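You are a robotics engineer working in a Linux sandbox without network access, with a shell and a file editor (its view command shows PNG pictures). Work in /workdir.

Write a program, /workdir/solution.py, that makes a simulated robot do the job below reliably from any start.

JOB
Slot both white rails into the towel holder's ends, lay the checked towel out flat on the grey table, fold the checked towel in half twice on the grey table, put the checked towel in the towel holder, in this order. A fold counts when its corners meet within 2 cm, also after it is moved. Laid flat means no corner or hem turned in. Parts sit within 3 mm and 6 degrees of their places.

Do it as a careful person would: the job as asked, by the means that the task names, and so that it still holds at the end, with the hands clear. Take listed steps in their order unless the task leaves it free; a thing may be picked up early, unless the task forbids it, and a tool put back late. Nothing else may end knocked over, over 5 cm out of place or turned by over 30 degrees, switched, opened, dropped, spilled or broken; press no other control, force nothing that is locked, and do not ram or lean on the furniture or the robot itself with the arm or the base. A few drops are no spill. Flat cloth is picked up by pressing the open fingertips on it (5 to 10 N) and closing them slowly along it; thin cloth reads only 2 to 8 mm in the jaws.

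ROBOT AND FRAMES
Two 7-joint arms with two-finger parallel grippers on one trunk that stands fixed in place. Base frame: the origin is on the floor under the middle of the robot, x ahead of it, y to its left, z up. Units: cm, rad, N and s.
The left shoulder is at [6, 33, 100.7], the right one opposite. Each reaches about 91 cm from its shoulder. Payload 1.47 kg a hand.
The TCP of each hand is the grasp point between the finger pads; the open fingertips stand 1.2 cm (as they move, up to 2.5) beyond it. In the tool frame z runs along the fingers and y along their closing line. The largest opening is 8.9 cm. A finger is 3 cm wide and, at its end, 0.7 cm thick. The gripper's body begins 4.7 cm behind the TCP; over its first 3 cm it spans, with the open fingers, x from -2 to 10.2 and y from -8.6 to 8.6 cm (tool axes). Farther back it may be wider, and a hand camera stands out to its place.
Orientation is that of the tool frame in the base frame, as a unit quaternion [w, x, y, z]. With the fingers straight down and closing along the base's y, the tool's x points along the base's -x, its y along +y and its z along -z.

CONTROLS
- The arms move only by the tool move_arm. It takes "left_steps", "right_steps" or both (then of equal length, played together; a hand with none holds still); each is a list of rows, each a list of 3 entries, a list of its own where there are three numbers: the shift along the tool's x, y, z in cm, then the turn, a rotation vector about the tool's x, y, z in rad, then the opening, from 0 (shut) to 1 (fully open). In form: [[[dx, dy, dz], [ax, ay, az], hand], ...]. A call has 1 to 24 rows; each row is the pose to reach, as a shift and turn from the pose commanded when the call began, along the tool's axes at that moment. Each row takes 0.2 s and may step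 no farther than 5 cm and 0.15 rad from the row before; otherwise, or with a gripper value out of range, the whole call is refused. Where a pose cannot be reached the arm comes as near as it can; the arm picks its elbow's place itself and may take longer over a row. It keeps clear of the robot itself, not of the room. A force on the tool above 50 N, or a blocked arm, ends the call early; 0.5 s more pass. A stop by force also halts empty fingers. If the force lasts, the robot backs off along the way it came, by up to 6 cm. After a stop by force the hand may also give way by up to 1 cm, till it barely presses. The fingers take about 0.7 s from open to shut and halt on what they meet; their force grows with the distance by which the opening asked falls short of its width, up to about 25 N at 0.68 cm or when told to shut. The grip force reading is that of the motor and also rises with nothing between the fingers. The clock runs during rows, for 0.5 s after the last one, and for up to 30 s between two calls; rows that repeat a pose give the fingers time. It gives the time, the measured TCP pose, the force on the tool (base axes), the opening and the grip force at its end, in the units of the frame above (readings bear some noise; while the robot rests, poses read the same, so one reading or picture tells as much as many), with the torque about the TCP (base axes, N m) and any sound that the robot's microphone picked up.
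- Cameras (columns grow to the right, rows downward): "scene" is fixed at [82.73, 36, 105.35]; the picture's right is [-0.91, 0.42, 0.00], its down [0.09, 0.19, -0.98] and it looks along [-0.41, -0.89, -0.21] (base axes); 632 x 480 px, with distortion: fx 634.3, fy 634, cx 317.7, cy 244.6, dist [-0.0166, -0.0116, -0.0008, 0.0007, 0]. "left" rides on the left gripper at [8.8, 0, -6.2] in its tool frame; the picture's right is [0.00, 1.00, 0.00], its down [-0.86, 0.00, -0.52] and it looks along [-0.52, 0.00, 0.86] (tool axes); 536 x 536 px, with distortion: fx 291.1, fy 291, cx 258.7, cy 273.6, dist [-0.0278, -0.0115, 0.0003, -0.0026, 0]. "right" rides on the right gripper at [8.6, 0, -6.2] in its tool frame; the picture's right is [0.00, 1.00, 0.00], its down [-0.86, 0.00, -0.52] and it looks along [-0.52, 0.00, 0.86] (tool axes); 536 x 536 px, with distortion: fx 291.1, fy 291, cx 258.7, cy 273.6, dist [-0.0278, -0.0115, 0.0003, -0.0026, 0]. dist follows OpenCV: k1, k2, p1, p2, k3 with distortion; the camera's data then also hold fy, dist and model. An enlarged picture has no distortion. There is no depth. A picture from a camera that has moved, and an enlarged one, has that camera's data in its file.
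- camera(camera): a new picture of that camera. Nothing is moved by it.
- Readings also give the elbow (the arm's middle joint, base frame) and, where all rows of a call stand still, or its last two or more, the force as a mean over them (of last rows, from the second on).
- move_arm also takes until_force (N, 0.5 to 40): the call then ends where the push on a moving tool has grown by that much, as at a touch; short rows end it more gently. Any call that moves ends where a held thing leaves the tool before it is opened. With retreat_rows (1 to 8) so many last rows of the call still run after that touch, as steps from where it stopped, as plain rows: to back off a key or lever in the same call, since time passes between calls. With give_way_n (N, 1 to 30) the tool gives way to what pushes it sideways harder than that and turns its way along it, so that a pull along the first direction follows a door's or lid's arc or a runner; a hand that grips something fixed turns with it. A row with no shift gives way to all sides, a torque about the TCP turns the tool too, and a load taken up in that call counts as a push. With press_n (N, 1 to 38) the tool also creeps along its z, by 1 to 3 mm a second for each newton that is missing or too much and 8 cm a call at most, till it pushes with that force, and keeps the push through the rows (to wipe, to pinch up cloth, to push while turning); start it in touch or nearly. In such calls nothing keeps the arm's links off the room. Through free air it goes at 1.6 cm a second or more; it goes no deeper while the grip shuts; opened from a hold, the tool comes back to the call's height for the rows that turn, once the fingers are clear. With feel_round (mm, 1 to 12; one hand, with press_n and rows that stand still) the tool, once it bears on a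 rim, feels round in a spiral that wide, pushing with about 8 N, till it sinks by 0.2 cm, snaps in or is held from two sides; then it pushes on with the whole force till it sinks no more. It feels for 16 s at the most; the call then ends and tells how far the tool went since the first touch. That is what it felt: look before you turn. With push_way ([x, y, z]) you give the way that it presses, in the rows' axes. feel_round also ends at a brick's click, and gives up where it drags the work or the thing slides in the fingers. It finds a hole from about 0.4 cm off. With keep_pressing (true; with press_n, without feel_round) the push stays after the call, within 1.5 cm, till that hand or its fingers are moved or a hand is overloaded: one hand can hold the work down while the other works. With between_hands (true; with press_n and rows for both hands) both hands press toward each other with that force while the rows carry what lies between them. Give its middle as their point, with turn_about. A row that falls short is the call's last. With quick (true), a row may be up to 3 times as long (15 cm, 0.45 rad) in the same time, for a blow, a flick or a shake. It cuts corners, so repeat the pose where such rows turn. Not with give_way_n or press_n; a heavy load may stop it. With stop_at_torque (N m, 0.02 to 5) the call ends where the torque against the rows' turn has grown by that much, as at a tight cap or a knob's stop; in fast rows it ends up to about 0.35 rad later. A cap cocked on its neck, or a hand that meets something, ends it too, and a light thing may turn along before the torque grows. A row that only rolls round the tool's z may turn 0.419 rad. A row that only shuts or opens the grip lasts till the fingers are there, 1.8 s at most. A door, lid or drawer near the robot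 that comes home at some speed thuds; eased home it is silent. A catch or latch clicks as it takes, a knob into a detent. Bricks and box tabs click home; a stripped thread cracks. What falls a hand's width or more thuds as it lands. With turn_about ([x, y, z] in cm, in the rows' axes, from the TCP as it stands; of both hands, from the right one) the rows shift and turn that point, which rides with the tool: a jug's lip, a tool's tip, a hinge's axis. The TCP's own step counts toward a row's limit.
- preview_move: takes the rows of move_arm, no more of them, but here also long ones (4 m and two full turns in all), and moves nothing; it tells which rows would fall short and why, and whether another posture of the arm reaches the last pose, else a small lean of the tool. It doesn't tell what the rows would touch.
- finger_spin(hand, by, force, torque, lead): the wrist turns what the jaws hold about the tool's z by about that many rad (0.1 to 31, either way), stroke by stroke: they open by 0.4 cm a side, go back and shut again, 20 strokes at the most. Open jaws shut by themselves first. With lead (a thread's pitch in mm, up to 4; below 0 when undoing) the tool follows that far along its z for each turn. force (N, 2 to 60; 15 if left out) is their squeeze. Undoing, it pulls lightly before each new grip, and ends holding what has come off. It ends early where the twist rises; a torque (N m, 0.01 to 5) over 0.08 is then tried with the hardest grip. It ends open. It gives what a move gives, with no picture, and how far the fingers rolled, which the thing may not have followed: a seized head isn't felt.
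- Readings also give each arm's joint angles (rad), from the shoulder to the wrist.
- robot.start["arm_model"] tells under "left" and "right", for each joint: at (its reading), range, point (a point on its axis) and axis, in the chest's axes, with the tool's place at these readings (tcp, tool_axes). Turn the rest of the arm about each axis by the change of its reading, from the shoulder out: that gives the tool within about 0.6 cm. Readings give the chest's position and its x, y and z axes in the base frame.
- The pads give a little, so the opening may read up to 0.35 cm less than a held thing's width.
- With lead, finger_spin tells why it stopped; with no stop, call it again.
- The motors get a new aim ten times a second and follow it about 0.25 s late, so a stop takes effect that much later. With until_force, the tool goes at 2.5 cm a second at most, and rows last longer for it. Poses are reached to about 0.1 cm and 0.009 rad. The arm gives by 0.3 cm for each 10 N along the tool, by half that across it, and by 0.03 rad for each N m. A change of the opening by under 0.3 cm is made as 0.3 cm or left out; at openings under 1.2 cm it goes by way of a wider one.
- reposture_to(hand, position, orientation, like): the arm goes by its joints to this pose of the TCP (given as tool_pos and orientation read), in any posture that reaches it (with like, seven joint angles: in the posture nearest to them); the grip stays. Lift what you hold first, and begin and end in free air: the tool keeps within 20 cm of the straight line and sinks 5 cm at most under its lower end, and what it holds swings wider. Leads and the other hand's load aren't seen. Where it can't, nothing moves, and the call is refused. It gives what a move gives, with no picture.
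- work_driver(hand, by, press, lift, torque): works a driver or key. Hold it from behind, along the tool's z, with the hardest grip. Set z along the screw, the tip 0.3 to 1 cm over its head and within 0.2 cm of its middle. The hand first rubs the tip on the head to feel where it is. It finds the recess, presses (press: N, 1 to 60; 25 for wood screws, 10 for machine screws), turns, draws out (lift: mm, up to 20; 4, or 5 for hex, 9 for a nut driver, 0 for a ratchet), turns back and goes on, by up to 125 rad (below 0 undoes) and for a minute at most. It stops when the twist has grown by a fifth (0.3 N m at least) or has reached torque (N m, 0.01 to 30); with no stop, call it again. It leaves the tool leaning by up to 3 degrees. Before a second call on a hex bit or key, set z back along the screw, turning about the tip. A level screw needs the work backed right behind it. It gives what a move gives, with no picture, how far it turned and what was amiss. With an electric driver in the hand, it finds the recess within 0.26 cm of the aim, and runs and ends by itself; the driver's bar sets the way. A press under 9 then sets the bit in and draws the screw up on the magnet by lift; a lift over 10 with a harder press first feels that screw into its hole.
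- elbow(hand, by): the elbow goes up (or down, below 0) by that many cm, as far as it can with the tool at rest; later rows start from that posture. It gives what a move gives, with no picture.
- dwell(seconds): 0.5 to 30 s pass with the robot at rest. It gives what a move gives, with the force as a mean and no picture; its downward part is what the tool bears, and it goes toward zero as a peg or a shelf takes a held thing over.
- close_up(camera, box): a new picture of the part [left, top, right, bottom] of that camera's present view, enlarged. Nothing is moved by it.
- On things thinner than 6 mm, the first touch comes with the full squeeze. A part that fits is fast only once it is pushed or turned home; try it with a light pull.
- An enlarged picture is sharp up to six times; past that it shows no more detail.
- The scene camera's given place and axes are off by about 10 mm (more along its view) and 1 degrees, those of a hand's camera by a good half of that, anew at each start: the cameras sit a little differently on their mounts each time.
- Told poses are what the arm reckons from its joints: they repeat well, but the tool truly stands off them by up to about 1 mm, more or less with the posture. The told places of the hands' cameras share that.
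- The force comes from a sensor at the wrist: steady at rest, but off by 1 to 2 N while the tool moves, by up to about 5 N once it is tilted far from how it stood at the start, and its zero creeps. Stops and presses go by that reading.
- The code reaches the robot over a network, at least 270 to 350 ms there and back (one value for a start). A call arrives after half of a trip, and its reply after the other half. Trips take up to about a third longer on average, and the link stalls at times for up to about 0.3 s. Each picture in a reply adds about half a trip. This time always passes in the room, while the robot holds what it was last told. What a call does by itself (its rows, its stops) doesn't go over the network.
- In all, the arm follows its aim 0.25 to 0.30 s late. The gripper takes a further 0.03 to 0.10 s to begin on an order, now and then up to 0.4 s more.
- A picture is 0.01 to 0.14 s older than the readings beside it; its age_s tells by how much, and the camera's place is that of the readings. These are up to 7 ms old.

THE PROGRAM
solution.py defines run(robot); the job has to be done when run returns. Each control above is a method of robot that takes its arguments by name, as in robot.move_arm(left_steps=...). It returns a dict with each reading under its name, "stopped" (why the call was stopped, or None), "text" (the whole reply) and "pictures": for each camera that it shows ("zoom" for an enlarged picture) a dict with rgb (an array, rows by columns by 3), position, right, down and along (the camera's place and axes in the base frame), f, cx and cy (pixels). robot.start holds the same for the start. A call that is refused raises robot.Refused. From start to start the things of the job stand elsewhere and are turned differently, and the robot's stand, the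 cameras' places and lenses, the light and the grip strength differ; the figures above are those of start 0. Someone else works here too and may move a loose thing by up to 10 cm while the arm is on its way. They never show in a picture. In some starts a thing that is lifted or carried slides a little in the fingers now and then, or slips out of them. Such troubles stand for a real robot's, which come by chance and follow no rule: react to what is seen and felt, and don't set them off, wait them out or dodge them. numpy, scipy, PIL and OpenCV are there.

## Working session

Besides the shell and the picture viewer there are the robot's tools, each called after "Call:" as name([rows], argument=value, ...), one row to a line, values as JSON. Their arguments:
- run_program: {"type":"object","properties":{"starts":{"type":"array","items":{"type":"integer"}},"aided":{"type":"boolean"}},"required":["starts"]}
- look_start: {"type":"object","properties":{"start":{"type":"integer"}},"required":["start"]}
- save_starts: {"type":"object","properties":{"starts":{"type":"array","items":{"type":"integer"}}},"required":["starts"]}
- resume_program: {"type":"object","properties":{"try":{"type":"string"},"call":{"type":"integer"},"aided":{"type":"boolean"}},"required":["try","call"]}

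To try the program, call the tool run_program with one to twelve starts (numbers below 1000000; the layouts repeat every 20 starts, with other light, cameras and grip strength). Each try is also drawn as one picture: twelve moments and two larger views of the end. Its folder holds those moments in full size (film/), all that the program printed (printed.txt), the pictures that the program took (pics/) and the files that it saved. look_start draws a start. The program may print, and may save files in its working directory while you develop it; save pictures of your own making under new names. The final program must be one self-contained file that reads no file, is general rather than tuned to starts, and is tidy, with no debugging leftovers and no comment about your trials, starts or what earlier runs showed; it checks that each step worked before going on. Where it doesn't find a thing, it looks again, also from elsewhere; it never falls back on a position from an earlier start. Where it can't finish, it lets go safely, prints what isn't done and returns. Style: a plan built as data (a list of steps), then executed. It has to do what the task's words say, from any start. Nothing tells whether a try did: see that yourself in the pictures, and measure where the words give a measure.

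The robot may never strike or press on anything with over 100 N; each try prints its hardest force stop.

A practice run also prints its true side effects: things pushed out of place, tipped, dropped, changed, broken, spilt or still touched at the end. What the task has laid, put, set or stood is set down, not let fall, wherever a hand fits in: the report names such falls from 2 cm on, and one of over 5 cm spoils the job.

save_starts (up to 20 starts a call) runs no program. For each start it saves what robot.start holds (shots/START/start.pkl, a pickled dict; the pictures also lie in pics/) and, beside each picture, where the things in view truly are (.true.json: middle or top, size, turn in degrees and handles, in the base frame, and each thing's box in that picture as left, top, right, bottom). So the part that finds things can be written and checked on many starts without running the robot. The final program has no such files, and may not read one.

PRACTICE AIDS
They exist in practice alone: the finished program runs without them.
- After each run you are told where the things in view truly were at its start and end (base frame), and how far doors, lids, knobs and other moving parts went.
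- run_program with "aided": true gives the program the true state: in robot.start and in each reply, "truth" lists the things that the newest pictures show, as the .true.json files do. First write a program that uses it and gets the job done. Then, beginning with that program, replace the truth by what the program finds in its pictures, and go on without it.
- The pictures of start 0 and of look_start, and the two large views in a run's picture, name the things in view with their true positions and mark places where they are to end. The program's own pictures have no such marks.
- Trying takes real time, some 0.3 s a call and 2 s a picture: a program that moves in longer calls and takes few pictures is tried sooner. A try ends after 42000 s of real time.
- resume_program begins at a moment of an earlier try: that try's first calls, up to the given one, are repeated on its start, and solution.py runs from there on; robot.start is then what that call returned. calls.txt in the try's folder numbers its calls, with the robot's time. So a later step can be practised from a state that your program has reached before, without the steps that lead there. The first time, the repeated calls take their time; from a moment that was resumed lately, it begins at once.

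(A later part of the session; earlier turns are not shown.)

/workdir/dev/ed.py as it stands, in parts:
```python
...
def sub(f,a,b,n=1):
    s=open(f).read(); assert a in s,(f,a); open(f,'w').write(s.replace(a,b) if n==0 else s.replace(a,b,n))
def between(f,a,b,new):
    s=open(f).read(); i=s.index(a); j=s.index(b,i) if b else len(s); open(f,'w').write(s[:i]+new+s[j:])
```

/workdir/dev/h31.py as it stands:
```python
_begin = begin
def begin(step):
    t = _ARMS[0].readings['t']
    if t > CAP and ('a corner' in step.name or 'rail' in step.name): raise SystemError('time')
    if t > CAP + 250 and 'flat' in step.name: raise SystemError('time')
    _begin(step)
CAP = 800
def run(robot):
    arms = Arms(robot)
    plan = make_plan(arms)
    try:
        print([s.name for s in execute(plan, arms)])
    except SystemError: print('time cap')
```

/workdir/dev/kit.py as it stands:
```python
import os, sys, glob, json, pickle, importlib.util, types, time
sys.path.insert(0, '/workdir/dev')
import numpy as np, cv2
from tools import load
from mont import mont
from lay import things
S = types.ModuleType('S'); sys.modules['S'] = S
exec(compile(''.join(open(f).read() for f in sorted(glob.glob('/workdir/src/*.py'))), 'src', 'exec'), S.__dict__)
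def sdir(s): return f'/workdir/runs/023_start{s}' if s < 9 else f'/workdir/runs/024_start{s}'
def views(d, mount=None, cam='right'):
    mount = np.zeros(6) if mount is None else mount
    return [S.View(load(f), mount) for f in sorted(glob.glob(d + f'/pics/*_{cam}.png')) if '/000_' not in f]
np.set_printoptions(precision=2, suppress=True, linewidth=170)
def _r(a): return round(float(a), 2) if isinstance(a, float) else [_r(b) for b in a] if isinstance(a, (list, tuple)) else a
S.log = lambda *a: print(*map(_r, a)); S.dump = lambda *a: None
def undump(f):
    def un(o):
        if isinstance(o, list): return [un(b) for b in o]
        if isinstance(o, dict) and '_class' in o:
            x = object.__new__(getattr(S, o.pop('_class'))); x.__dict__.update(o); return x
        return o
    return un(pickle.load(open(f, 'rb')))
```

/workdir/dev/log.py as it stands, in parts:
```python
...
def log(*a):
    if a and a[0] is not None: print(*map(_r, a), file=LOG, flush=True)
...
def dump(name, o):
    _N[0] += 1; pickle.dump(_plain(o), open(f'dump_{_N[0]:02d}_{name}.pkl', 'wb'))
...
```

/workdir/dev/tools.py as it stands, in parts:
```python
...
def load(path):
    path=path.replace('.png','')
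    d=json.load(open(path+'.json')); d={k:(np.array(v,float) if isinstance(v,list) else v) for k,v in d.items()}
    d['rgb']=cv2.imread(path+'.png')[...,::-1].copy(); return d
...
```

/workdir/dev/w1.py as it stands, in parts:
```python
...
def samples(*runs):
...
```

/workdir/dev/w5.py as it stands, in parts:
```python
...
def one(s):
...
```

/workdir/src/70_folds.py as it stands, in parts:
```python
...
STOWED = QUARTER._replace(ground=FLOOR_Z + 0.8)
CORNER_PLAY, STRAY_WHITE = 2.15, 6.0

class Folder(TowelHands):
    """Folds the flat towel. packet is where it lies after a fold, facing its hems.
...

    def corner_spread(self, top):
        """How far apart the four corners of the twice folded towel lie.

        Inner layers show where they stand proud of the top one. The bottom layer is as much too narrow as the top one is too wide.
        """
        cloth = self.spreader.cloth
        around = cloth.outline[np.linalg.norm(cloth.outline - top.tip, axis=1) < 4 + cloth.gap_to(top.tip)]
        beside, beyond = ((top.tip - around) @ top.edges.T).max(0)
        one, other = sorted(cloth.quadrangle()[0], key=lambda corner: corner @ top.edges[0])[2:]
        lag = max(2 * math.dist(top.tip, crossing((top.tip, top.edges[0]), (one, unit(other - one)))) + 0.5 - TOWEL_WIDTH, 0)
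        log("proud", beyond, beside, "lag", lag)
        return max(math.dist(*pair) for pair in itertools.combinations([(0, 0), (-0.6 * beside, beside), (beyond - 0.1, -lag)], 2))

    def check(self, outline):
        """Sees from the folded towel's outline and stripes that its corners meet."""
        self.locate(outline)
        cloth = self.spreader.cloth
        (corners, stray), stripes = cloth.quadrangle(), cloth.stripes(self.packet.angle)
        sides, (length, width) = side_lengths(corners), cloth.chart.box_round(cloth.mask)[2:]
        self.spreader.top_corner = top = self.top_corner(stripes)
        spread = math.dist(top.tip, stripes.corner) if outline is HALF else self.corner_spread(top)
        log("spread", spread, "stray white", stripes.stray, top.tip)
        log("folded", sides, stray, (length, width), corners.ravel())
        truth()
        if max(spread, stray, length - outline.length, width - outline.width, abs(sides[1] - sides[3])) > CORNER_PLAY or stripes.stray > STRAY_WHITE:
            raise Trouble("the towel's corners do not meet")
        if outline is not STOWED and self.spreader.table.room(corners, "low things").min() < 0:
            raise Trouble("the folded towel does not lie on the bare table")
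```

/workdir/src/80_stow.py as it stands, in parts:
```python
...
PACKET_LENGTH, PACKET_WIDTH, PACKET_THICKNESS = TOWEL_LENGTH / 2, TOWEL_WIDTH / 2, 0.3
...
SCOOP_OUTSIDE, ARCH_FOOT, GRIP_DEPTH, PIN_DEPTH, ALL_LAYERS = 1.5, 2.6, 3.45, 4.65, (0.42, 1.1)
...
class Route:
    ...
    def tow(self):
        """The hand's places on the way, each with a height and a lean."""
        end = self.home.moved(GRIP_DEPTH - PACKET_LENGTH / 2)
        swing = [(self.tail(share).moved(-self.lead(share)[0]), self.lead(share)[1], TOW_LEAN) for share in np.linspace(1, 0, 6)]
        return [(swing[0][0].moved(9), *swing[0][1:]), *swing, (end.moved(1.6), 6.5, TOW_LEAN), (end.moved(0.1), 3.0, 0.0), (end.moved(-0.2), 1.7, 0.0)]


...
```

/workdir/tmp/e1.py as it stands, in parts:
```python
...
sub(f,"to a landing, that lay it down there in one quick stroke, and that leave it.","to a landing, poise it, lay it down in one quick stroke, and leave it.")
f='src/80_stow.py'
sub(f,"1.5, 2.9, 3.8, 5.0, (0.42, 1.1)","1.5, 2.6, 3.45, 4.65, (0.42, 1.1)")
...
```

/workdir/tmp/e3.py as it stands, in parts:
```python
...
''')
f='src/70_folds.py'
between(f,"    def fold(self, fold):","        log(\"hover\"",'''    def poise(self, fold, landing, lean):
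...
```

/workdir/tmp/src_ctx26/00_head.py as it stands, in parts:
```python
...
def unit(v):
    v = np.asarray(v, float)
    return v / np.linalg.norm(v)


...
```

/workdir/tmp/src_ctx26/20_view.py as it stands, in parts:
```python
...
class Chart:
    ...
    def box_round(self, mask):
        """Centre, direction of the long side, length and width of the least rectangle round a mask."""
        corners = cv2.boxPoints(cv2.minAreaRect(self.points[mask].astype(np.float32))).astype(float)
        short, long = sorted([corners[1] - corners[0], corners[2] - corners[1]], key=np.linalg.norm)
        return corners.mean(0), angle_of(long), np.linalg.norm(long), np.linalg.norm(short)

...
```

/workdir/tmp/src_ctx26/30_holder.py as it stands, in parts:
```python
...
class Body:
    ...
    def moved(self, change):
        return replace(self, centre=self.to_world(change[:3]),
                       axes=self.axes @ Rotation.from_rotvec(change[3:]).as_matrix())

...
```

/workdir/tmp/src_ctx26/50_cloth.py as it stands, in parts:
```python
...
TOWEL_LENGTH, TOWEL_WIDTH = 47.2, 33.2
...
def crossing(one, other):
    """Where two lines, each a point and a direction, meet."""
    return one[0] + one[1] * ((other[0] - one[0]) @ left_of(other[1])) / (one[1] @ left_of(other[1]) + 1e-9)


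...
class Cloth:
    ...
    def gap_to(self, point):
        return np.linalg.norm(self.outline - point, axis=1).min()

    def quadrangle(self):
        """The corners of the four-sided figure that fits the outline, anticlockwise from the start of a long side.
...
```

```bash
cd /workdir/dev; cat > x3.py <<'EOF'
from w5 import *
def two(s):
    if s['kind']=='c1' or s['spread']>3.5: return None
    got={}
    orig=S.Folder.corner_spread
    def cs(self,top): got['top']=top; got['cloth']=self.spreader.cloth; return orig(self,top)
    S.Folder.corner_spread=cs
    r=one(s); S.Folder.corner_spread=orig
    if r is None: return None
    top,c=got['top'],got['cloth']
    loc=(c.outline-top.tip)@np.linalg.inv(top.edges)   # across (edge0), along (edge1)
    around=c.outline[np.linalg.norm(c.outline-top.tip,axis=1)<4+c.gap_to(top.tip)]
    beside,beyond=((top.tip-around)@top.edges.T).max(0)
    a,b=sorted(c.quadrangle()[0],key=lambda k:k@top.edges[0])[2:]
    wfit=math.dist(top.tip,S.crossing((top.tip,top.edges[0]),(a,S.unit(b-a))))
    m=(loc[:,0]>10)&(loc[:,1]>1.5)&(loc[:,1]<6)
    wloc=np.median(loc[m,0])
    C=s['C']; T=(C[:,:2]-top.tip)@np.linalg.inv(top.edges)
    yl=c.chart.box_round(c.mask&c.yellow)[2:]; ml=c.chart.box_round(c.mask)[2:]
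    return dict(run=s['run'],kind=s['kind'],spread=s['spread'],est=r[4],beside=beside,beyond=beyond,wfit=wfit,wloc=wloc,T=T,z=C[:,2],yl=yl,ml=ml)
if __name__=='__main__':
    L=pickle.load(open('/workdir/tmp/samples.pkl','rb'))
    with mp.Pool(3) as P: R=[r for r in P.map(two,L) if r]
    pickle.dump(R,open('/workdir/tmp/feat.pkl','wb'))
EOF
python3 x3.py; python3 - <<'EOF'
import pickle,numpy as np,math,itertools
R=pickle.load(open('/workdir/tmp/feat.pkl','rb'))
for r in sorted(R,key=lambda r:r['spread']):
    if r['kind']!='c3': continue
    P=np.c_[r['T'],r['z']]; nb=max(math.dist(P[i],P[(i+1)%4]) for i in range(4))
    print(r['run'][:3],r['run'][-3:],r['spread'],'nb %.1f'%nb,'est',r['est'],'bes %.1f bey %.1f lagfit %.1f lagloc %.1f'%(r['beside'],r['beyond'],2*r['wfit']-32.8,2*r['wloc']-32.8),'across',(r['T'][:,0]).round(1),'along',r['T'][:,1].round(1),'z',(r['z']-74.8).round(1),np.round(r['yl'],1))
EOF
```

```text
078 228 1.1 nb 1.1 est 1.3 bes 1.0 bey 0.4 lagfit -0.1 lagloc 0.0 across [-0.2 -0.1 -1.  -0.9] along [-0.2  0.   0.5  0.7] z [0.5 0.1 0.1 0.3] [23.2 17.5]
105 344 1.1 nb 0.9 est 1.6 bes 0.9 bey 0.3 lagfit 0.4 lagloc 0.1 across [-0.2  0.  -0.6 -0.7] along [-0.2 -0.8 -0.1  0. ] z [0.8 0.1 0.1 0.2] [22.9 17.5]
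105 336 1.2 nb 1.2 est 1.2 bes 0.8 bey 0.5 lagfit -0.3 lagloc -0.0 across [-0.2 -0.6  0.3  0.3] along [ 0.3  0.1 -0.7 -0.2] z [0.6 0.1 0.1 0.9] [23.5 17.4]
091 303 1.4 nb 1.1 est 1.7 bes 0.9 bey 0.2 lagfit 0.6 lagloc 0.5 across [-0.2  0.3 -0.6 -0.8] along [ 0.7 -0.2  0.4  0.7] z [0.6 0.1 0.2 0.3] [22.8 17.6]
091 306 1.4 nb 1.3 est 1.9 bes 0.7 bey 0.3 lagfit 1.0 lagloc 0.7 across [-0.1  0.4 -0.6 -0.7] along [ 0.1 -0.9 -0.   0.1] z [0.8 0.1 0.2 0.4] [23.7 17.6]
094 312 1.4 nb 1.2 est 2.2 bes 1.4 bey 0.9 lagfit -1.4 lagloc -1.1 across [-1.1 -1.   0.  -0.3] along [-0.1 -0.1 -0.4 -0.3] z [0.2 1.3 0.9 0.1] [23.4 17.5]
094 316 1.4 nb 1.1 est 1.4 bes 1.2 bey 0.2 lagfit -0.3 lagloc -0.4 across [-0.2 -0.1 -1.  -1.1] along [ 0.4 -0.4  0.1  0.6] z [1.3 0.6 0.7 0.7] [23.8 17.4]
094 317 1.4 nb 1.4 est 1.7 bes 0.9 bey 0.5 lagfit 0.3 lagloc 0.6 across [ 0.   0.  -0.6 -0.9] along [-0.4 -0.4 -0.   0.1] z [1.1 0.1 0.1 0.2] [23.9 17.7]
105 345 1.4 nb 1.2 est 1.6 bes 0.9 bey 0.2 lagfit 0.4 lagloc 0.0 across [-0.3  0.1 -0.8 -1.1] along [ 0.2 -0.3 -0.1  0.5] z [1.1 0.1 0.2 0.3] [23.  17.7]
078 235 1.5 nb 1.5 est 1.2 bes 0.9 bey 0.4 lagfit -0.7 lagloc -0.7 across [-0.9 -0.9 -0.4 -0.1] along [ 0.4  0.3 -0.3  0. ] z [0.8 0.7 0.1 1.5] [23.2 17.1]
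094 314 1.5 nb 1.5 est 1.8 bes 1.2 bey 0.1 lagfit 0.3 lagloc 0.2 across [-0.1  0.1 -1.3 -1. ] along [ 0.2 -0.3  0.4  0.5] z [0.6 0.1 0.2 0.4] [23.4 18. ]
105 343 1.5 nb 1.3 est 2.1 bes 0.9 bey 0.2 lagfit 1.0 lagloc 0.6 across [-0.4  0.1 -1.  -1. ] along [ 0.2 -0.1  0.7  0.9] z [1.  0.2 0.3 0.5] [23.4 17.7]
105 343 1.5 nb 1.3 est 2.1 bes 0.8 bey 0.1 lagfit 1.1 lagloc 0.7 across [-0.4  0.2 -0.9 -0.9] along [ 0.2 -0.1  0.7  0.9] z [1.  0.2 0.3 0.5] [23.7 17.7]
091 300 1.6 nb 1.5 est 1.9 bes 1.0 bey 0.2 lagfit 0.7 lagloc 0.4 across [ 0.2  0.1 -0.5 -0.4] along [ 0.3 -0.6 -0.3  0.4] z [1.4 0.1 0.1 0.5] [22.9 18. ]
091 311 1.7 nb 1.7 est 1.8 bes 1.4 bey 0.4 lagfit -0.5 lagloc -0.3 across [-0.1 -0.1 -1.  -1.1] along [0.1 0.2 0.7 0.7] z [1.4 0.1 0.1 0.2] [23.4 17.8]
105 347 1.8 nb 1.8 est 1.8 bes 1.1 bey 0.2 lagfit 0.3 lagloc 0.1 across [-0.5  0.3 -1.4 -1.2] along [-0.1 -0.6  0.2  0.4] z [0.7 0.2 0.1 0.4] [23.1 17.7]
102 327 2.0 nb 1.9 est 2.4 bes 0.8 bey 0.5 lagfit 1.3 lagloc 0.6 across [-0.8 -0.9 -0.2  0.9] along [ 0.   0.1 -0.2 -0.8] z [0.2 0.4 0.6 0.1] [23.5 17. ]
102 327 2.0 nb 1.9 est 2.5 bes 0.8 bey 0.5 lagfit 1.4 lagloc 0.6 across [-0.9 -0.9 -0.2  0.9] along [-0.   0.1 -0.2 -0.8] z [0.2 0.4 0.6 0.1] [23.4 17. ]
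105 339 2.0 nb 1.8 est 2.3 bes 0.8 bey 0.4 lagfit 1.3 lagloc 0.9 across [-0.   1.  -0.7 -0.6] along [ 0.1 -0.6  0.   0.5] z [0.9 0.5 0.6 0.7] [24.  17.7]
105 339 2.0 nb 1.8 est 2.5 bes 0.8 bey 0.9 lagfit 1.2 lagloc 0.8 across [-0.1  1.  -0.7 -0.7] along [ 0.1 -0.6  0.   0.4] z [0.9 0.5 0.6 0.7] [23.7 17.7]
105 342 2.0 nb 1.8 est 2.0 bes 0.7 bey 0.5 lagfit 1.1 lagloc 0.8 across [ 0.1  1.  -0.4 -0.2] along [-0.  -1.2 -0.   0.3] z [0.8 0.6 0.4 0.6] [22.9 17.6]
105 341 2.1 nb 1.7 est 2.0 bes 0.9 bey 0.5 lagfit 0.8 lagloc 0.4 across [-0.2  0.4 -0.9 -0.7] along [ 0.4 -0.8  0.3  0.6] z [1.3 0.3 0.2 1.3] [23.  17.6]
102 334 2.2 nb 1.9 est 2.8 bes 1.3 bey 0.6 lagfit 1.2 lagloc 0.8 across [ 0.   0.6 -1.2 -1.1] along [ 0.2 -0.8 -0.2  0.6] z [1.4 0.3 0.1 0.6] [23.3 18.2]
102 334 2.2 nb 1.9 est 3.1 bes 1.5 bey 0.6 lagfit 1.1 lagloc 0.8 across [ 0.   0.5 -1.3 -1.1] along [ 0.2 -0.7 -0.1  0.6] z [1.4 0.3 0.1 0.6] [23.3 18.4]
081 250 2.3 nb 2.2 est 1.9 bes 0.8 bey 0.5 lagfit 0.8 lagloc 0.3 across [-0.2  1.4 -0.5 -0.6] along [ 0.2 -1.   0.   0.2] z [0.7 0.3 0.1 0.4] [23.  17.5]
102 332 2.5 nb 2.2 est 1.8 bes 0.4 bey 0.4 lagfit 1.1 lagloc 1.0 across [-0.2  1.8 -0.4 -0.4] along [-0.1 -1.  -0.3  0.2] z [1.2 0.8 0.5 0.8] [23.2 17.5]
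102 330 2.7 nb 2.6 est 3.1 bes 1.3 bey 1.1 lagfit 1.1 lagloc 0.6 across [-0.2  1.6 -0.9 -0.9] along [ 0.1 -0.7 -0.2  0.1] z [1.1 0.9 0.8 0.8] [23.6 18.2]
102 330 2.7 nb 2.6 est 3.1 bes 1.2 bey 1.1 lagfit 1.2 lagloc 0.6 across [-0.2  1.6 -0.9 -0.9] along [ 0.1 -0.7 -0.2  0.1] z [1.1 0.9 0.8 0.8] [23.7 18.2]
094 320 2.8 nb 2.7 est 3.3 bes 2.1 bey 0.3 lagfit 0.8 lagloc 1.0 across [ 0.4  0.5 -1.9 -1.2] along [-0.1 -0.1  1.2  0.8] z [1.1 0.1 0.1 1.1] [24.2 19.2]
094 320 2.8 nb 2.7 est 3.3 bes 1.9 bey 0.3 lagfit 0.9 lagloc 1.1 across [ 0.4  0.5 -1.9 -1.2] along [-0.1 -0.1  1.1  0.8] z [1.1 0.1 0.1 1.1] [24.2 19.1]
094 323 2.8 nb 2.8 est 2.8 bes 0.8 bey 1.7 lagfit 1.0 lagloc 0.6 across [-0.3  1.2 -0.4 -0.6] along [ 0.5 -1.8  0.1  0.3] z [0.5 0.2 0.1 0.1] [24.5 17.6]
082 272 2.9 nb 2.8 est 1.7 bes 0.2 bey 1.2 lagfit 1.0 lagloc 0.7 across [-0.1 -0.1  0.   2.2] along [ 0.5  0.5  0.1 -1.2] z [0.1 0.9 1.1 0.1] [24.2 17. ]
082 267 3.0 nb 2.7 est 2.7 bes 0.8 bey 1.3 lagfit 1.2 lagloc 0.7 across [-0.3  1.7 -0.7 -0.8] along [ 0.2 -1.2 -0.1  0.4] z [1.1 0.4 0.1 0.5] [23.4 17.7]
094 313 3.1 nb 2.7 est 3.3 bes 2.0 bey 0.2 lagfit 1.0 lagloc 0.7 across [-0.1  0.6 -1.9 -2. ] along [-0.1 -0.6  0.5  1.1] z [1.  0.1 0.1 0.2] [23.3 18.8]
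094 313 3.1 nb 2.7 est 3.3 bes 2.0 bey 0.2 lagfit 0.9 lagloc 0.7 across [-0.1  0.6 -1.9 -2. ] along [-0.1 -0.6  0.5  1.1] z [1.  0.1 0.1 0.2] [23.2 18.9]
102 324 3.3 nb 3.2 est 2.7 bes 0.2 bey 1.8 lagfit 1.7 lagloc 1.3 across [-0.1  2.2  0.6 -0.3] along [ 0.  -2.1 -1.4  0. ] z [0.8 0.2 0.1 0.3] [24.4 17.5]
102 324 3.3 nb 3.2 est 2.7 bes 0.3 bey 1.8 lagfit 1.7 lagloc 1.2 across [-0.2  2.1  0.6 -0.4] along [ 0.  -2.1 -1.4  0. ] z [0.8 0.2 0.1 0.3] [24.3 17.6]
```

```bash
cd /workdir/dev; python3 - <<'EOF'
import pickle,numpy as np,math,itertools
R=pickle.load(open('/workdir/tmp/feat.pkl','rb'))
def lagloc(r): return max(2*r['wloc']-32.8,0)
def lagfit(r): return max(2*r['wfit']-32.8,0)
def cur(r,lag,k=0,o=0):
    l=lag(r)+k*max(r['beyond']-.2,0)*(lag(r)>0)+o
    return max(math.dist(*p) for p in itertools.combinations([(0,0),(-.6*r['beside'],r['beside']),(r['beyond']-.1,-l)],2))
for kinds in (('c3',),('c2','sl')):
    Q=[r for r in R if r['kind'] in kinds and r['run'][:3] not in('082',)]
    y=np.array([r['spread'] for r in Q])
    for name,f in [('fit',lambda r:cur(r,lagfit)),('loc',lambda r:cur(r,lagloc)),('loc*1.3',lambda r:cur(r,lambda r:1.3*lagloc(r))),('loc+bey',lambda r:cur(r,lagloc,.5))]:
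        e=np.array([f(r) for r in Q]); print(kinds,name,'bias %.2f sd %.2f'%((e-y).mean(),(e-y).std()),[(t,int(((e>t)&(y<=1.9)).sum()),int(((e<=t)&(y>2.05)).sum())) for t in (1.8,1.9,2.0,2.15)])
    for lag in (lagfit,lagloc):
        X=np.array([[1,r['beside'],r['beyond'],lag(r)] for r in Q]); w=np.linalg.lstsq(X,y,rcond=None)[0]; e=X@w
        print(kinds,'lin',w.round(2),(e-y).std().round(2),[(t,int(((e>t)&(y<=1.9)).sum()),int(((e<=t)&(y>2.05)).sum())) for t in (1.8,1.9,2.0,2.15)])
        if kinds==('c3',) and lag is lagloc: print([(a,round(b,1)) for a,b in sorted(zip(y.tolist(),e.tolist()))])
EOF
```

```text
('c3',) fit bias 0.14 sd 0.37 [(1.8, 5, 1), (1.9, 3, 2), (2.0, 1, 3), (2.15, 1, 3)]
('c3',) loc bias -0.08 sd 0.42 [(1.8, 1, 3), (1.9, 1, 3), (2.0, 1, 3), (2.15, 1, 3)]
('c3',) loc*1.3 bias 0.06 sd 0.42 [(1.8, 3, 2), (1.9, 2, 3), (2.0, 1, 3), (2.15, 1, 3)]
('c3',) loc+bey bias 0.04 sd 0.37 [(1.8, 2, 3), (1.9, 1, 3), (2.0, 1, 3), (2.15, 1, 3)]
('c3',) lin [0.2  0.77 0.71 0.77] 0.31 [(1.8, 1, 1), (1.9, 1, 3), (2.0, 0, 3), (2.15, 0, 3)]
('c3',) lin [0.45 0.62 0.73 0.97] 0.31 [(1.8, 2, 2), (1.9, 2, 2), (2.0, 0, 2), (2.15, 0, 3)]
[(1.1, 1.3), (1.1, 1.3), (1.2, 1.3), (1.4, 1.2), (1.4, 1.3), (1.4, 1.6), (1.4, 1.8), (1.4, 1.9), (1.4, 2.0), (1.5, 1.3), (1.5, 1.5), (1.5, 1.7), (1.5, 1.8), (1.6, 1.6), (1.7, 1.6), (1.8, 1.4), (2.0, 1.9), (2.0, 1.9), (2.0, 2.0), (2.0, 2.1), (2.0, 2.4), (2.1, 1.7), (2.2, 2.5), (2.2, 2.6), (2.3, 1.7), (2.5, 2.1), (2.7, 2.6), (2.7, 2.6), (2.8, 2.8), (2.8, 2.9), (2.8, 3.0), (3.1, 2.5), (3.1, 2.5), (3.3, 3.1), (3.3, 3.1)]
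('c2', 'sl') fit bias -0.32 sd 0.34 [(1.8, 0, 5), (1.9, 0, 5), (2.0, 0, 5), (2.15, 0, 7)]
('c2', 'sl') loc bias -0.30 sd 0.33 [(1.8, 0, 5), (1.9, 0, 5), (2.0, 0, 5), (2.15, 0, 6)]
('c2', 'sl') loc*1.3 bias -0.23 sd 0.35 [(1.8, 0, 5), (1.9, 0, 5), (2.0, 0, 5), (2.15, 0, 6)]
('c2', 'sl') loc+bey bias -0.29 sd 0.34 [(1.8, 0, 5), (1.9, 0, 5), (2.0, 0, 5), (2.15, 0, 6)]
('c2', 'sl') lin [0.43 1.19 0.04 0.52] 0.33 [(1.8, 4, 3), (1.9, 1, 5), (2.0, 0, 5), (2.15, 0, 5)]
('c2', 'sl') lin [0.37 1.22 0.02 0.62] 0.32 [(1.8, 2, 4), (1.9, 0, 5), (2.0, 0, 5), (2.15, 0, 5)]
```

```bash
cd /workdir; cat > tmp/e6.py <<'EOF'
from ed import *
f='src/70_folds.py'
between(f,"    def corner_spread(self, top):","    def check(self, outline):",'''    def corner_spread(self, top):
        """About how far apart the four corners of the twice folded towel lie.

        Other layers show where they stand proud of the top one. The bottom layer is as much too narrow as the top one is too wide.
        """
        cloth = self.spreader.cloth
        across, along = ((cloth.outline - top.tip) @ np.linalg.inv(top.edges)).T
        around = np.hypot(across, along) < 4 + cloth.gap_to(top.tip)
        opposite = (across > 10) & (abs(along - 3.75) < 2.25)
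        if not opposite.any():
            return math.inf
        beside, beyond = -across[around].min(), -along[around].min()
        lag = max(2 * np.median(across[opposite]) + 0.5 - TOWEL_WIDTH, 0)
        log("proud", beyond, beside, "lag", lag)
        return max(1.2 * beside, 1.2 * beyond, 0.4 + 0.68 * (beside + beyond) + lag)

''')
sub(f,"CORNER_PLAY, STRAY_WHITE = 2.15, 6.0","CORNER_PLAY, STRAY_WHITE = 2.0, 6.0")
sub(f,"cloth.chart.box_round(cloth.mask)[2:]","cloth.chart.box_round(cloth.mask & cloth.yellow)[2:]")
f='src/80_stow.py'
sub(f,"end = self.home.moved(GRIP_DEPTH - PACKET_LENGTH / 2)","end = self.home.moved(GRIP_DEPTH + 0.7 - PACKET_LENGTH / 2)")
EOF
PYTHONPATH=dev python3 tmp/e6.py; bash dev/build.sh dev/h31.py; cd dev; ALL=1 python3 w5.py > ../tmp/new.txt; tail -2 ../tmp/new.txt | head -1; awk '($3<=2 && $4=="False")||($3>2 && $4=="True")' ../tmp/new.txt | awk '{print $1,$2,$3,$4,$5,$6}' | sed 's/_start/:/' | paste - - - - | cut -c1-200;  grep " c3 " ../tmp/new.txt | awk '{print $3,$4,$5}' | paste -s -d';'
```

```text
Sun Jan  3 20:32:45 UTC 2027
229 false rejects 7 misses 33
102:329 c1 1.8 False 0.8 7.0	102:329 c1 1.8 False 0.8 9.3	084:282 c1 2.2 True 0.6 0.0	091:302 c1 2.2 True 0.3 2.5
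084:282 c1 2.3 True 1.4 2.0	105:346 c1 2.3 True 0.5 0.0	105:346 c1 2.3 True 1.6 1.6	091:302 c1 2.4 True 0.2 0.0
094:322 c1 2.5 True 0.3 0.0	105:340 c1 2.5 True 0.7 0.0	091:304 c1 2.6 True 0.4 0.0	084:286 c1 2.7 True 0.5 0.2
084:286 c1 2.7 True 0.6 0.4	084:294 c1 2.7 True 1.0 0.0	091:308 c1 2.8 True 0.4 0.0	105:339 c1 3.1 True 1.3 0.1
094:318 c1 5.1 True 0.5 0.0	091:308 c2 2.1 True 1.8 0.0	105:341 c2 2.2 True 1.6 0.0	082:260 c2 2.8 True 1.3 0.0
082:267 c2 2.8 True 1.3 0.0	082:272 c2 2.8 True 1.9 0.1	082:272 c2 2.9 True 1.8 0.0	094:312 c2 3.0 True 1.5 0.0
102:330 c2 3.7 True 1.7 0.0	094:318 c2 4.6 True 1.6 0.0	102:327 c3 2.0 False 2.1 0.0	102:327 c3 2.0 False 2.0 0.0
105:339 c3 2.0 False 2.2 0.1	105:339 c3 2.0 False 2.5 0.0	105:342 c3 2.0 False 2.1 0.1	105:341 c3 2.1 True 1.8 0.0
081:250 c3 2.3 True 1.7 0.1	094:315 c3 3.7 True 0.6 2.4	094:315 c3 3.7 True 0.6 2.3	105:341 sl 2.1 True 1.6 0.0
082:267 sl 2.8 True 1.5 0.0	094:312 sl 3.0 True 1.5 0.0	102:330 sl 3.6 True 1.6 0.0	094:318 sl 4.6 True 1.9 0.0
1.1 True 1.5;1.1 True 1.4;1.2 True 1.3;1.4 True 1.7;1.4 True 1.9;1.4 True 2.0;1.4 True 1.4;1.4 True 2.0;1.4 True 1.3;1.5 True 1.2;1.5 True 1.6;1.5 True 1.9;1.5 True 1.8;1.6 True 1.7;1.7 True 1.7;1.8 True 1.5;2.0 False 2.1;2.0 False 2.0;2.0 False 2.2;2.0 False 2.5;2.0 False 2.1;2.1 True 1.8;2.2 False 2.6;2.2 False 2.7;2.3 True 1.7;2.5 False 2.1;2.7 False 2.7;2.7 False 2.7;2.8 False 3.1;2.8 False 3.2;2.8 False 2.8;2.9 False 2.1;3.0 False 2.5;3.1 False 2.7;3.1 False 2.7;3.3 False 3.1;3.3 False 3.1;3.7 True 0.6;3.7 True 0.6;4.4 False 3.5;5.3 False 2.1;5.9 False 3.1;5.9 False 3.2;7.4 False 4.9;7.4 False 4.5;13.3 False 1.2;13.7 False 1.1
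```

```bash
cd /workdir; PYTHONPATH=dev python3 -c "
from ed import *
sub('src/70_folds.py','beside, beyond = -across[around].min(), -along[around].min()','beside, beyond = abs(across[around].min()), abs(along[around].min())')"; bash dev/build.sh dev/h31.py; cd dev; ALL=1 python3 w5.py > ../tmp/new.txt; tail -2 ../tmp/new.txt | head -1; diff <(awk '{print $1,$2,$3,$4}' ../tmp/base.txt) <(awk '{print $1,$2,$3,$4}' ../tmp/new.txt) | grep '^>' | cut -c1-60; cd ..; cat src/00_head.py src/20_view.py
```

```text
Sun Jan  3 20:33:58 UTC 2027
229 false rejects 7 misses 31
> 094_start320 c2 2.8 False
> 082_start272 c2 3.0 False
> 094_start312 c3 1.4 True
> 105_start343 c3 1.5 True
> 105_start343 c3 1.5 True
> 105_start342 c3 2.0 False
> 102_start332 c3 2.5 False
> 082_start272 c3 2.9 False
> 094_start320 sl 2.8 False
> 082_start272 sl 2.9 False
> 094_start322 sl 6.0 False
> 229 false rejects 7
"""Slot two rails into a towel holder, spread a towel, fold it twice and lay it in the holder.

Lengths are in cm, angles in rad, forces in N; places are in the robot's base frame.
"""
import collections
import contextlib
import itertools
import math
from dataclasses import dataclass, replace
from functools import partial
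from typing import Callable

import cv2
import numpy as np
from scipy import ndimage, optimize
from scipy.spatial.transform import Rotation

PI = math.pi
HANDS = ("left", "right")
TABLE_Z = 74.0


class Trouble(Exception):
    """A step did not go as planned."""


class Slipped(Trouble):
    """A hand has lost what it held."""


class Missed(Trouble):
    """The jaws have shut without what they were to take."""


class OutOfReach(Trouble):
    """An arm has stopped short of its pose."""


def unit(v):
    v = np.asarray(v, float)
    return v / np.linalg.norm(v)


def heading(angle):
    return np.array([math.cos(angle), math.sin(angle)])


def angle_of(v):
    return math.atan2(v[1], v[0])


def left_of(v):
    return np.array([-v[1], v[0]])


def at_height(xy, z):
    xy = np.asarray(xy, float)[..., :2]
    return np.concatenate([xy, np.full(xy.shape[:-1] + (1,), float(z))], axis=-1)


def nearest_turn(angle, near, period=PI):
    """The angle, give or take whole periods, that lies closest to near."""
    return angle + period * round((near - angle) / period)


def excess(value, least, most):
    """How far a value lies outside a range."""
    return abs(value - np.clip(value, least, most))


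def rectangle(centre, angle, length, width):
    along = heading(angle)
    signs = np.array([[1, 1], [-1, 1], [-1, -1], [1, -1]]) / 2
    return np.asarray(centre)[:2] + signs[:, :1] * length * along + signs[:, 1:] * width * left_of(along)


# ---------------------------------------------------------------- pictures

LENS = np.array([8.6, 0.0, -6.4])
CLEAR_TILT = 0.27
CLEAR_WAY = np.array([-math.sin(CLEAR_TILT), 0.0, math.cos(CLEAR_TILT)])


def tone(colours):
    red, green, blue = np.moveaxis(np.log(colours + 4.0), -1, 0)
    return np.stack([red - green, green - blue, green], axis=-1)


class View:
    """A picture of a hand camera. mount (a turn and a shift in the camera's axes) corrects its stated place."""

    def __init__(self, picture, mount, hand_open=True):
        self.hand_open = hand_open
        self.rgb = np.asarray(picture["rgb"])
        self.mount = mount
        self.stated_place = np.array(picture["position"], float)
        self.stated_axes = np.array([picture["right"], picture["down"], picture["along"]], float).T
        self.focal = np.array([picture["f"], picture.get("fy", picture["f"])], float)
        self.middle = np.array([picture["cx"], picture["cy"]], float)
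        self.dist = np.array(picture.get("dist", np.zeros(5)), float)
        tones = tone(self.rgb[:int(self.middle[1]):4, ::4].astype(np.float32)).reshape(-1, 3)
        pale = tones[(tones[:, 0] < 0.13) & (abs(tones[:, 1] - 0.1) < 0.17) & (tones[:, 2] > 4.4)]
        self.table_tone = np.median(pale if len(pale) else tones, axis=0)

    def pose(self, mount=None):
        mount = self.mount if mount is None else mount
        return (self.stated_place + self.stated_axes @ mount[3:],
                self.stated_axes @ Rotation.from_rotvec(mount[:3]).as_matrix())

    def project(self, points, mount=None):
        place, axes = self.pose(mount)
        local = (points - place) @ axes
        x, y = np.moveaxis(np.clip(local[..., :2] / np.maximum(local[..., 2:], 1e-3), -1.3, 1.3), -1, 0)
        k1, k2, p1, p2, k3 = self.dist
        r2 = x * x + y * y
        scale = 1 + r2 * (k1 + r2 * (k2 + r2 * k3))
        bent = np.stack([x * scale + 2 * p1 * x * y + p2 * (r2 + 2 * x * x),
                         y * scale + p1 * (r2 + 2 * y * y) + 2 * p2 * x * y], axis=-1)
        return bent * self.focal + self.middle

    def clear(self, pixels):
        """Which pixels lie inside the picture and beside the hand."""
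        height, width = self.rgb.shape[:2]
        x, y = np.moveaxis((pixels - self.middle) / self.focal, -1, 0)
        inside = (pixels > 2).all(-1) & (pixels[..., 0] < width - 3) & (pixels[..., 1] < height - 3)
        above, beside = (0.22, abs(x) < 0.27) if self.hand_open else (0.13, (abs(x) < 0.14) | (abs(x) > 0.42))
        return inside & ((y < above) | (beside & (y < 0.62)))

    def colours(self, pixels):
        pixels = pixels.astype(np.float32)
        return cv2.remap(self.rgb.astype(np.float32), pixels[..., 0], pixels[..., 1], cv2.INTER_LINEAR,
                         borderMode=cv2.BORDER_REPLICATE)

    def tones(self, points):
        """Redness, yellowness and lightness against the table at a grid of points, and which are in view."""
        pixels = self.project(points)
        return tone(self.colours(pixels)) - self.table_tone, self.clear(pixels)


class Eye:
    """The right hand's camera."""

    def __init__(self, arms):
        self.arms = arms
        self.mount = np.zeros(6)

    def snap(self):
        picture = self.arms.call("camera", camera="right")["pictures"]["right"]
        return View(picture, self.mount, self.arms.width("right") > 8)

    @staticmethod
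    def aim_at(target, distance, yaw):
        """A pose that has the target amid the clear part of the picture, as steeply as the arm can."""
        for slant in np.arange(0.0, 1.0, 0.05):
            lean = -CLEAR_TILT * heading(yaw) + slant * outward("right", target)
            axes = orientation(yaw, lean)
            pos = np.asarray(target) - axes @ (distance * CLEAR_WAY + LENS)
            if stretch("right", pos, axes) <= WRIST_RANGE:
                break
        return Aim(pos, yaw, FULL_GAP, lean)

    def look(self, target, distance, yaw=PI / 2):
        """A picture of the target, from as near to the chosen pose as the arm comes."""
        leg = {"right": self.aim_at(at_height(target, TABLE_Z), distance, yaw)}
        try:
            self.arms.go(leg, rest=1)
        except OutOfReach:
            self.arms.park(["right"])
            with contextlib.suppress(OutOfReach):
                self.arms.go(leg, rest=1)
        return self.snap()


class Chart:
    """A square grid over the table, for pictures redrawn as if from straight above. Rows run along x."""

    def __init__(self, centre, half, cell):
        self.cell = cell
        self.origin = np.asarray(centre, float)[:2] - half
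        self.size = int(2 * half / cell) + 1
        self.points = self.origin + cell * np.moveaxis(np.indices((self.size, self.size)), 0, -1)

    def draw(self, view, z=TABLE_Z):
        return view.tones(at_height(self.points, z))

    def place(self, pixels):
        """Table coordinates of OpenCV points."""
        return self.origin + self.cell * np.asarray(pixels, float)[..., ::-1]

    def pixel(self, points):
        return ((np.asarray(points, float)[..., :2] - self.origin) / self.cell)[..., ::-1]

    def disc(self, radius):
        size = 2 * max(1, round(radius / self.cell)) + 1
        return cv2.getStructuringElement(cv2.MORPH_ELLIPSE, (size, size))

    def tidy(self, mask, close, clean):
        """The mask with gaps up to one radius closed and specks up to the other removed."""
        mask = cv2.morphologyEx(mask.astype(np.uint8), cv2.MORPH_CLOSE, self.disc(close))
        return cv2.morphologyEx(mask, cv2.MORPH_OPEN, self.disc(clean)) > 0

    def grown(self, mask, radius):
        return cv2.dilate(mask.astype(np.uint8), self.disc(radius)) > 0

    def patches(self, mask, least_area):
        """The connected parts of a mask, largest first."""
        labels, count = ndimage.label(mask)
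        areas = np.bincount(labels.ravel(), minlength=count + 1)[1:] * self.cell**2
        return [labels == k + 1 for k in np.argsort(-areas) if areas[k] >= least_area]

    def box_round(self, mask):
        """Centre, direction of the long side, length and width of the least rectangle round a mask."""
        corners = cv2.boxPoints(cv2.minAreaRect(self.points[mask].astype(np.float32))).astype(float)
        short, long = sorted([corners[1] - corners[0], corners[2] - corners[1]], key=np.linalg.norm)
        return corners.mean(0), angle_of(long), np.linalg.norm(long), np.linalg.norm(short)

    def fill(self, polygon):
        mask = np.zeros((self.size, self.size), np.uint8)
        cv2.fillPoly(mask, [np.int32(np.round(self.pixel(polygon) * 16))], 1, shift=4)
        return mask > 0
```

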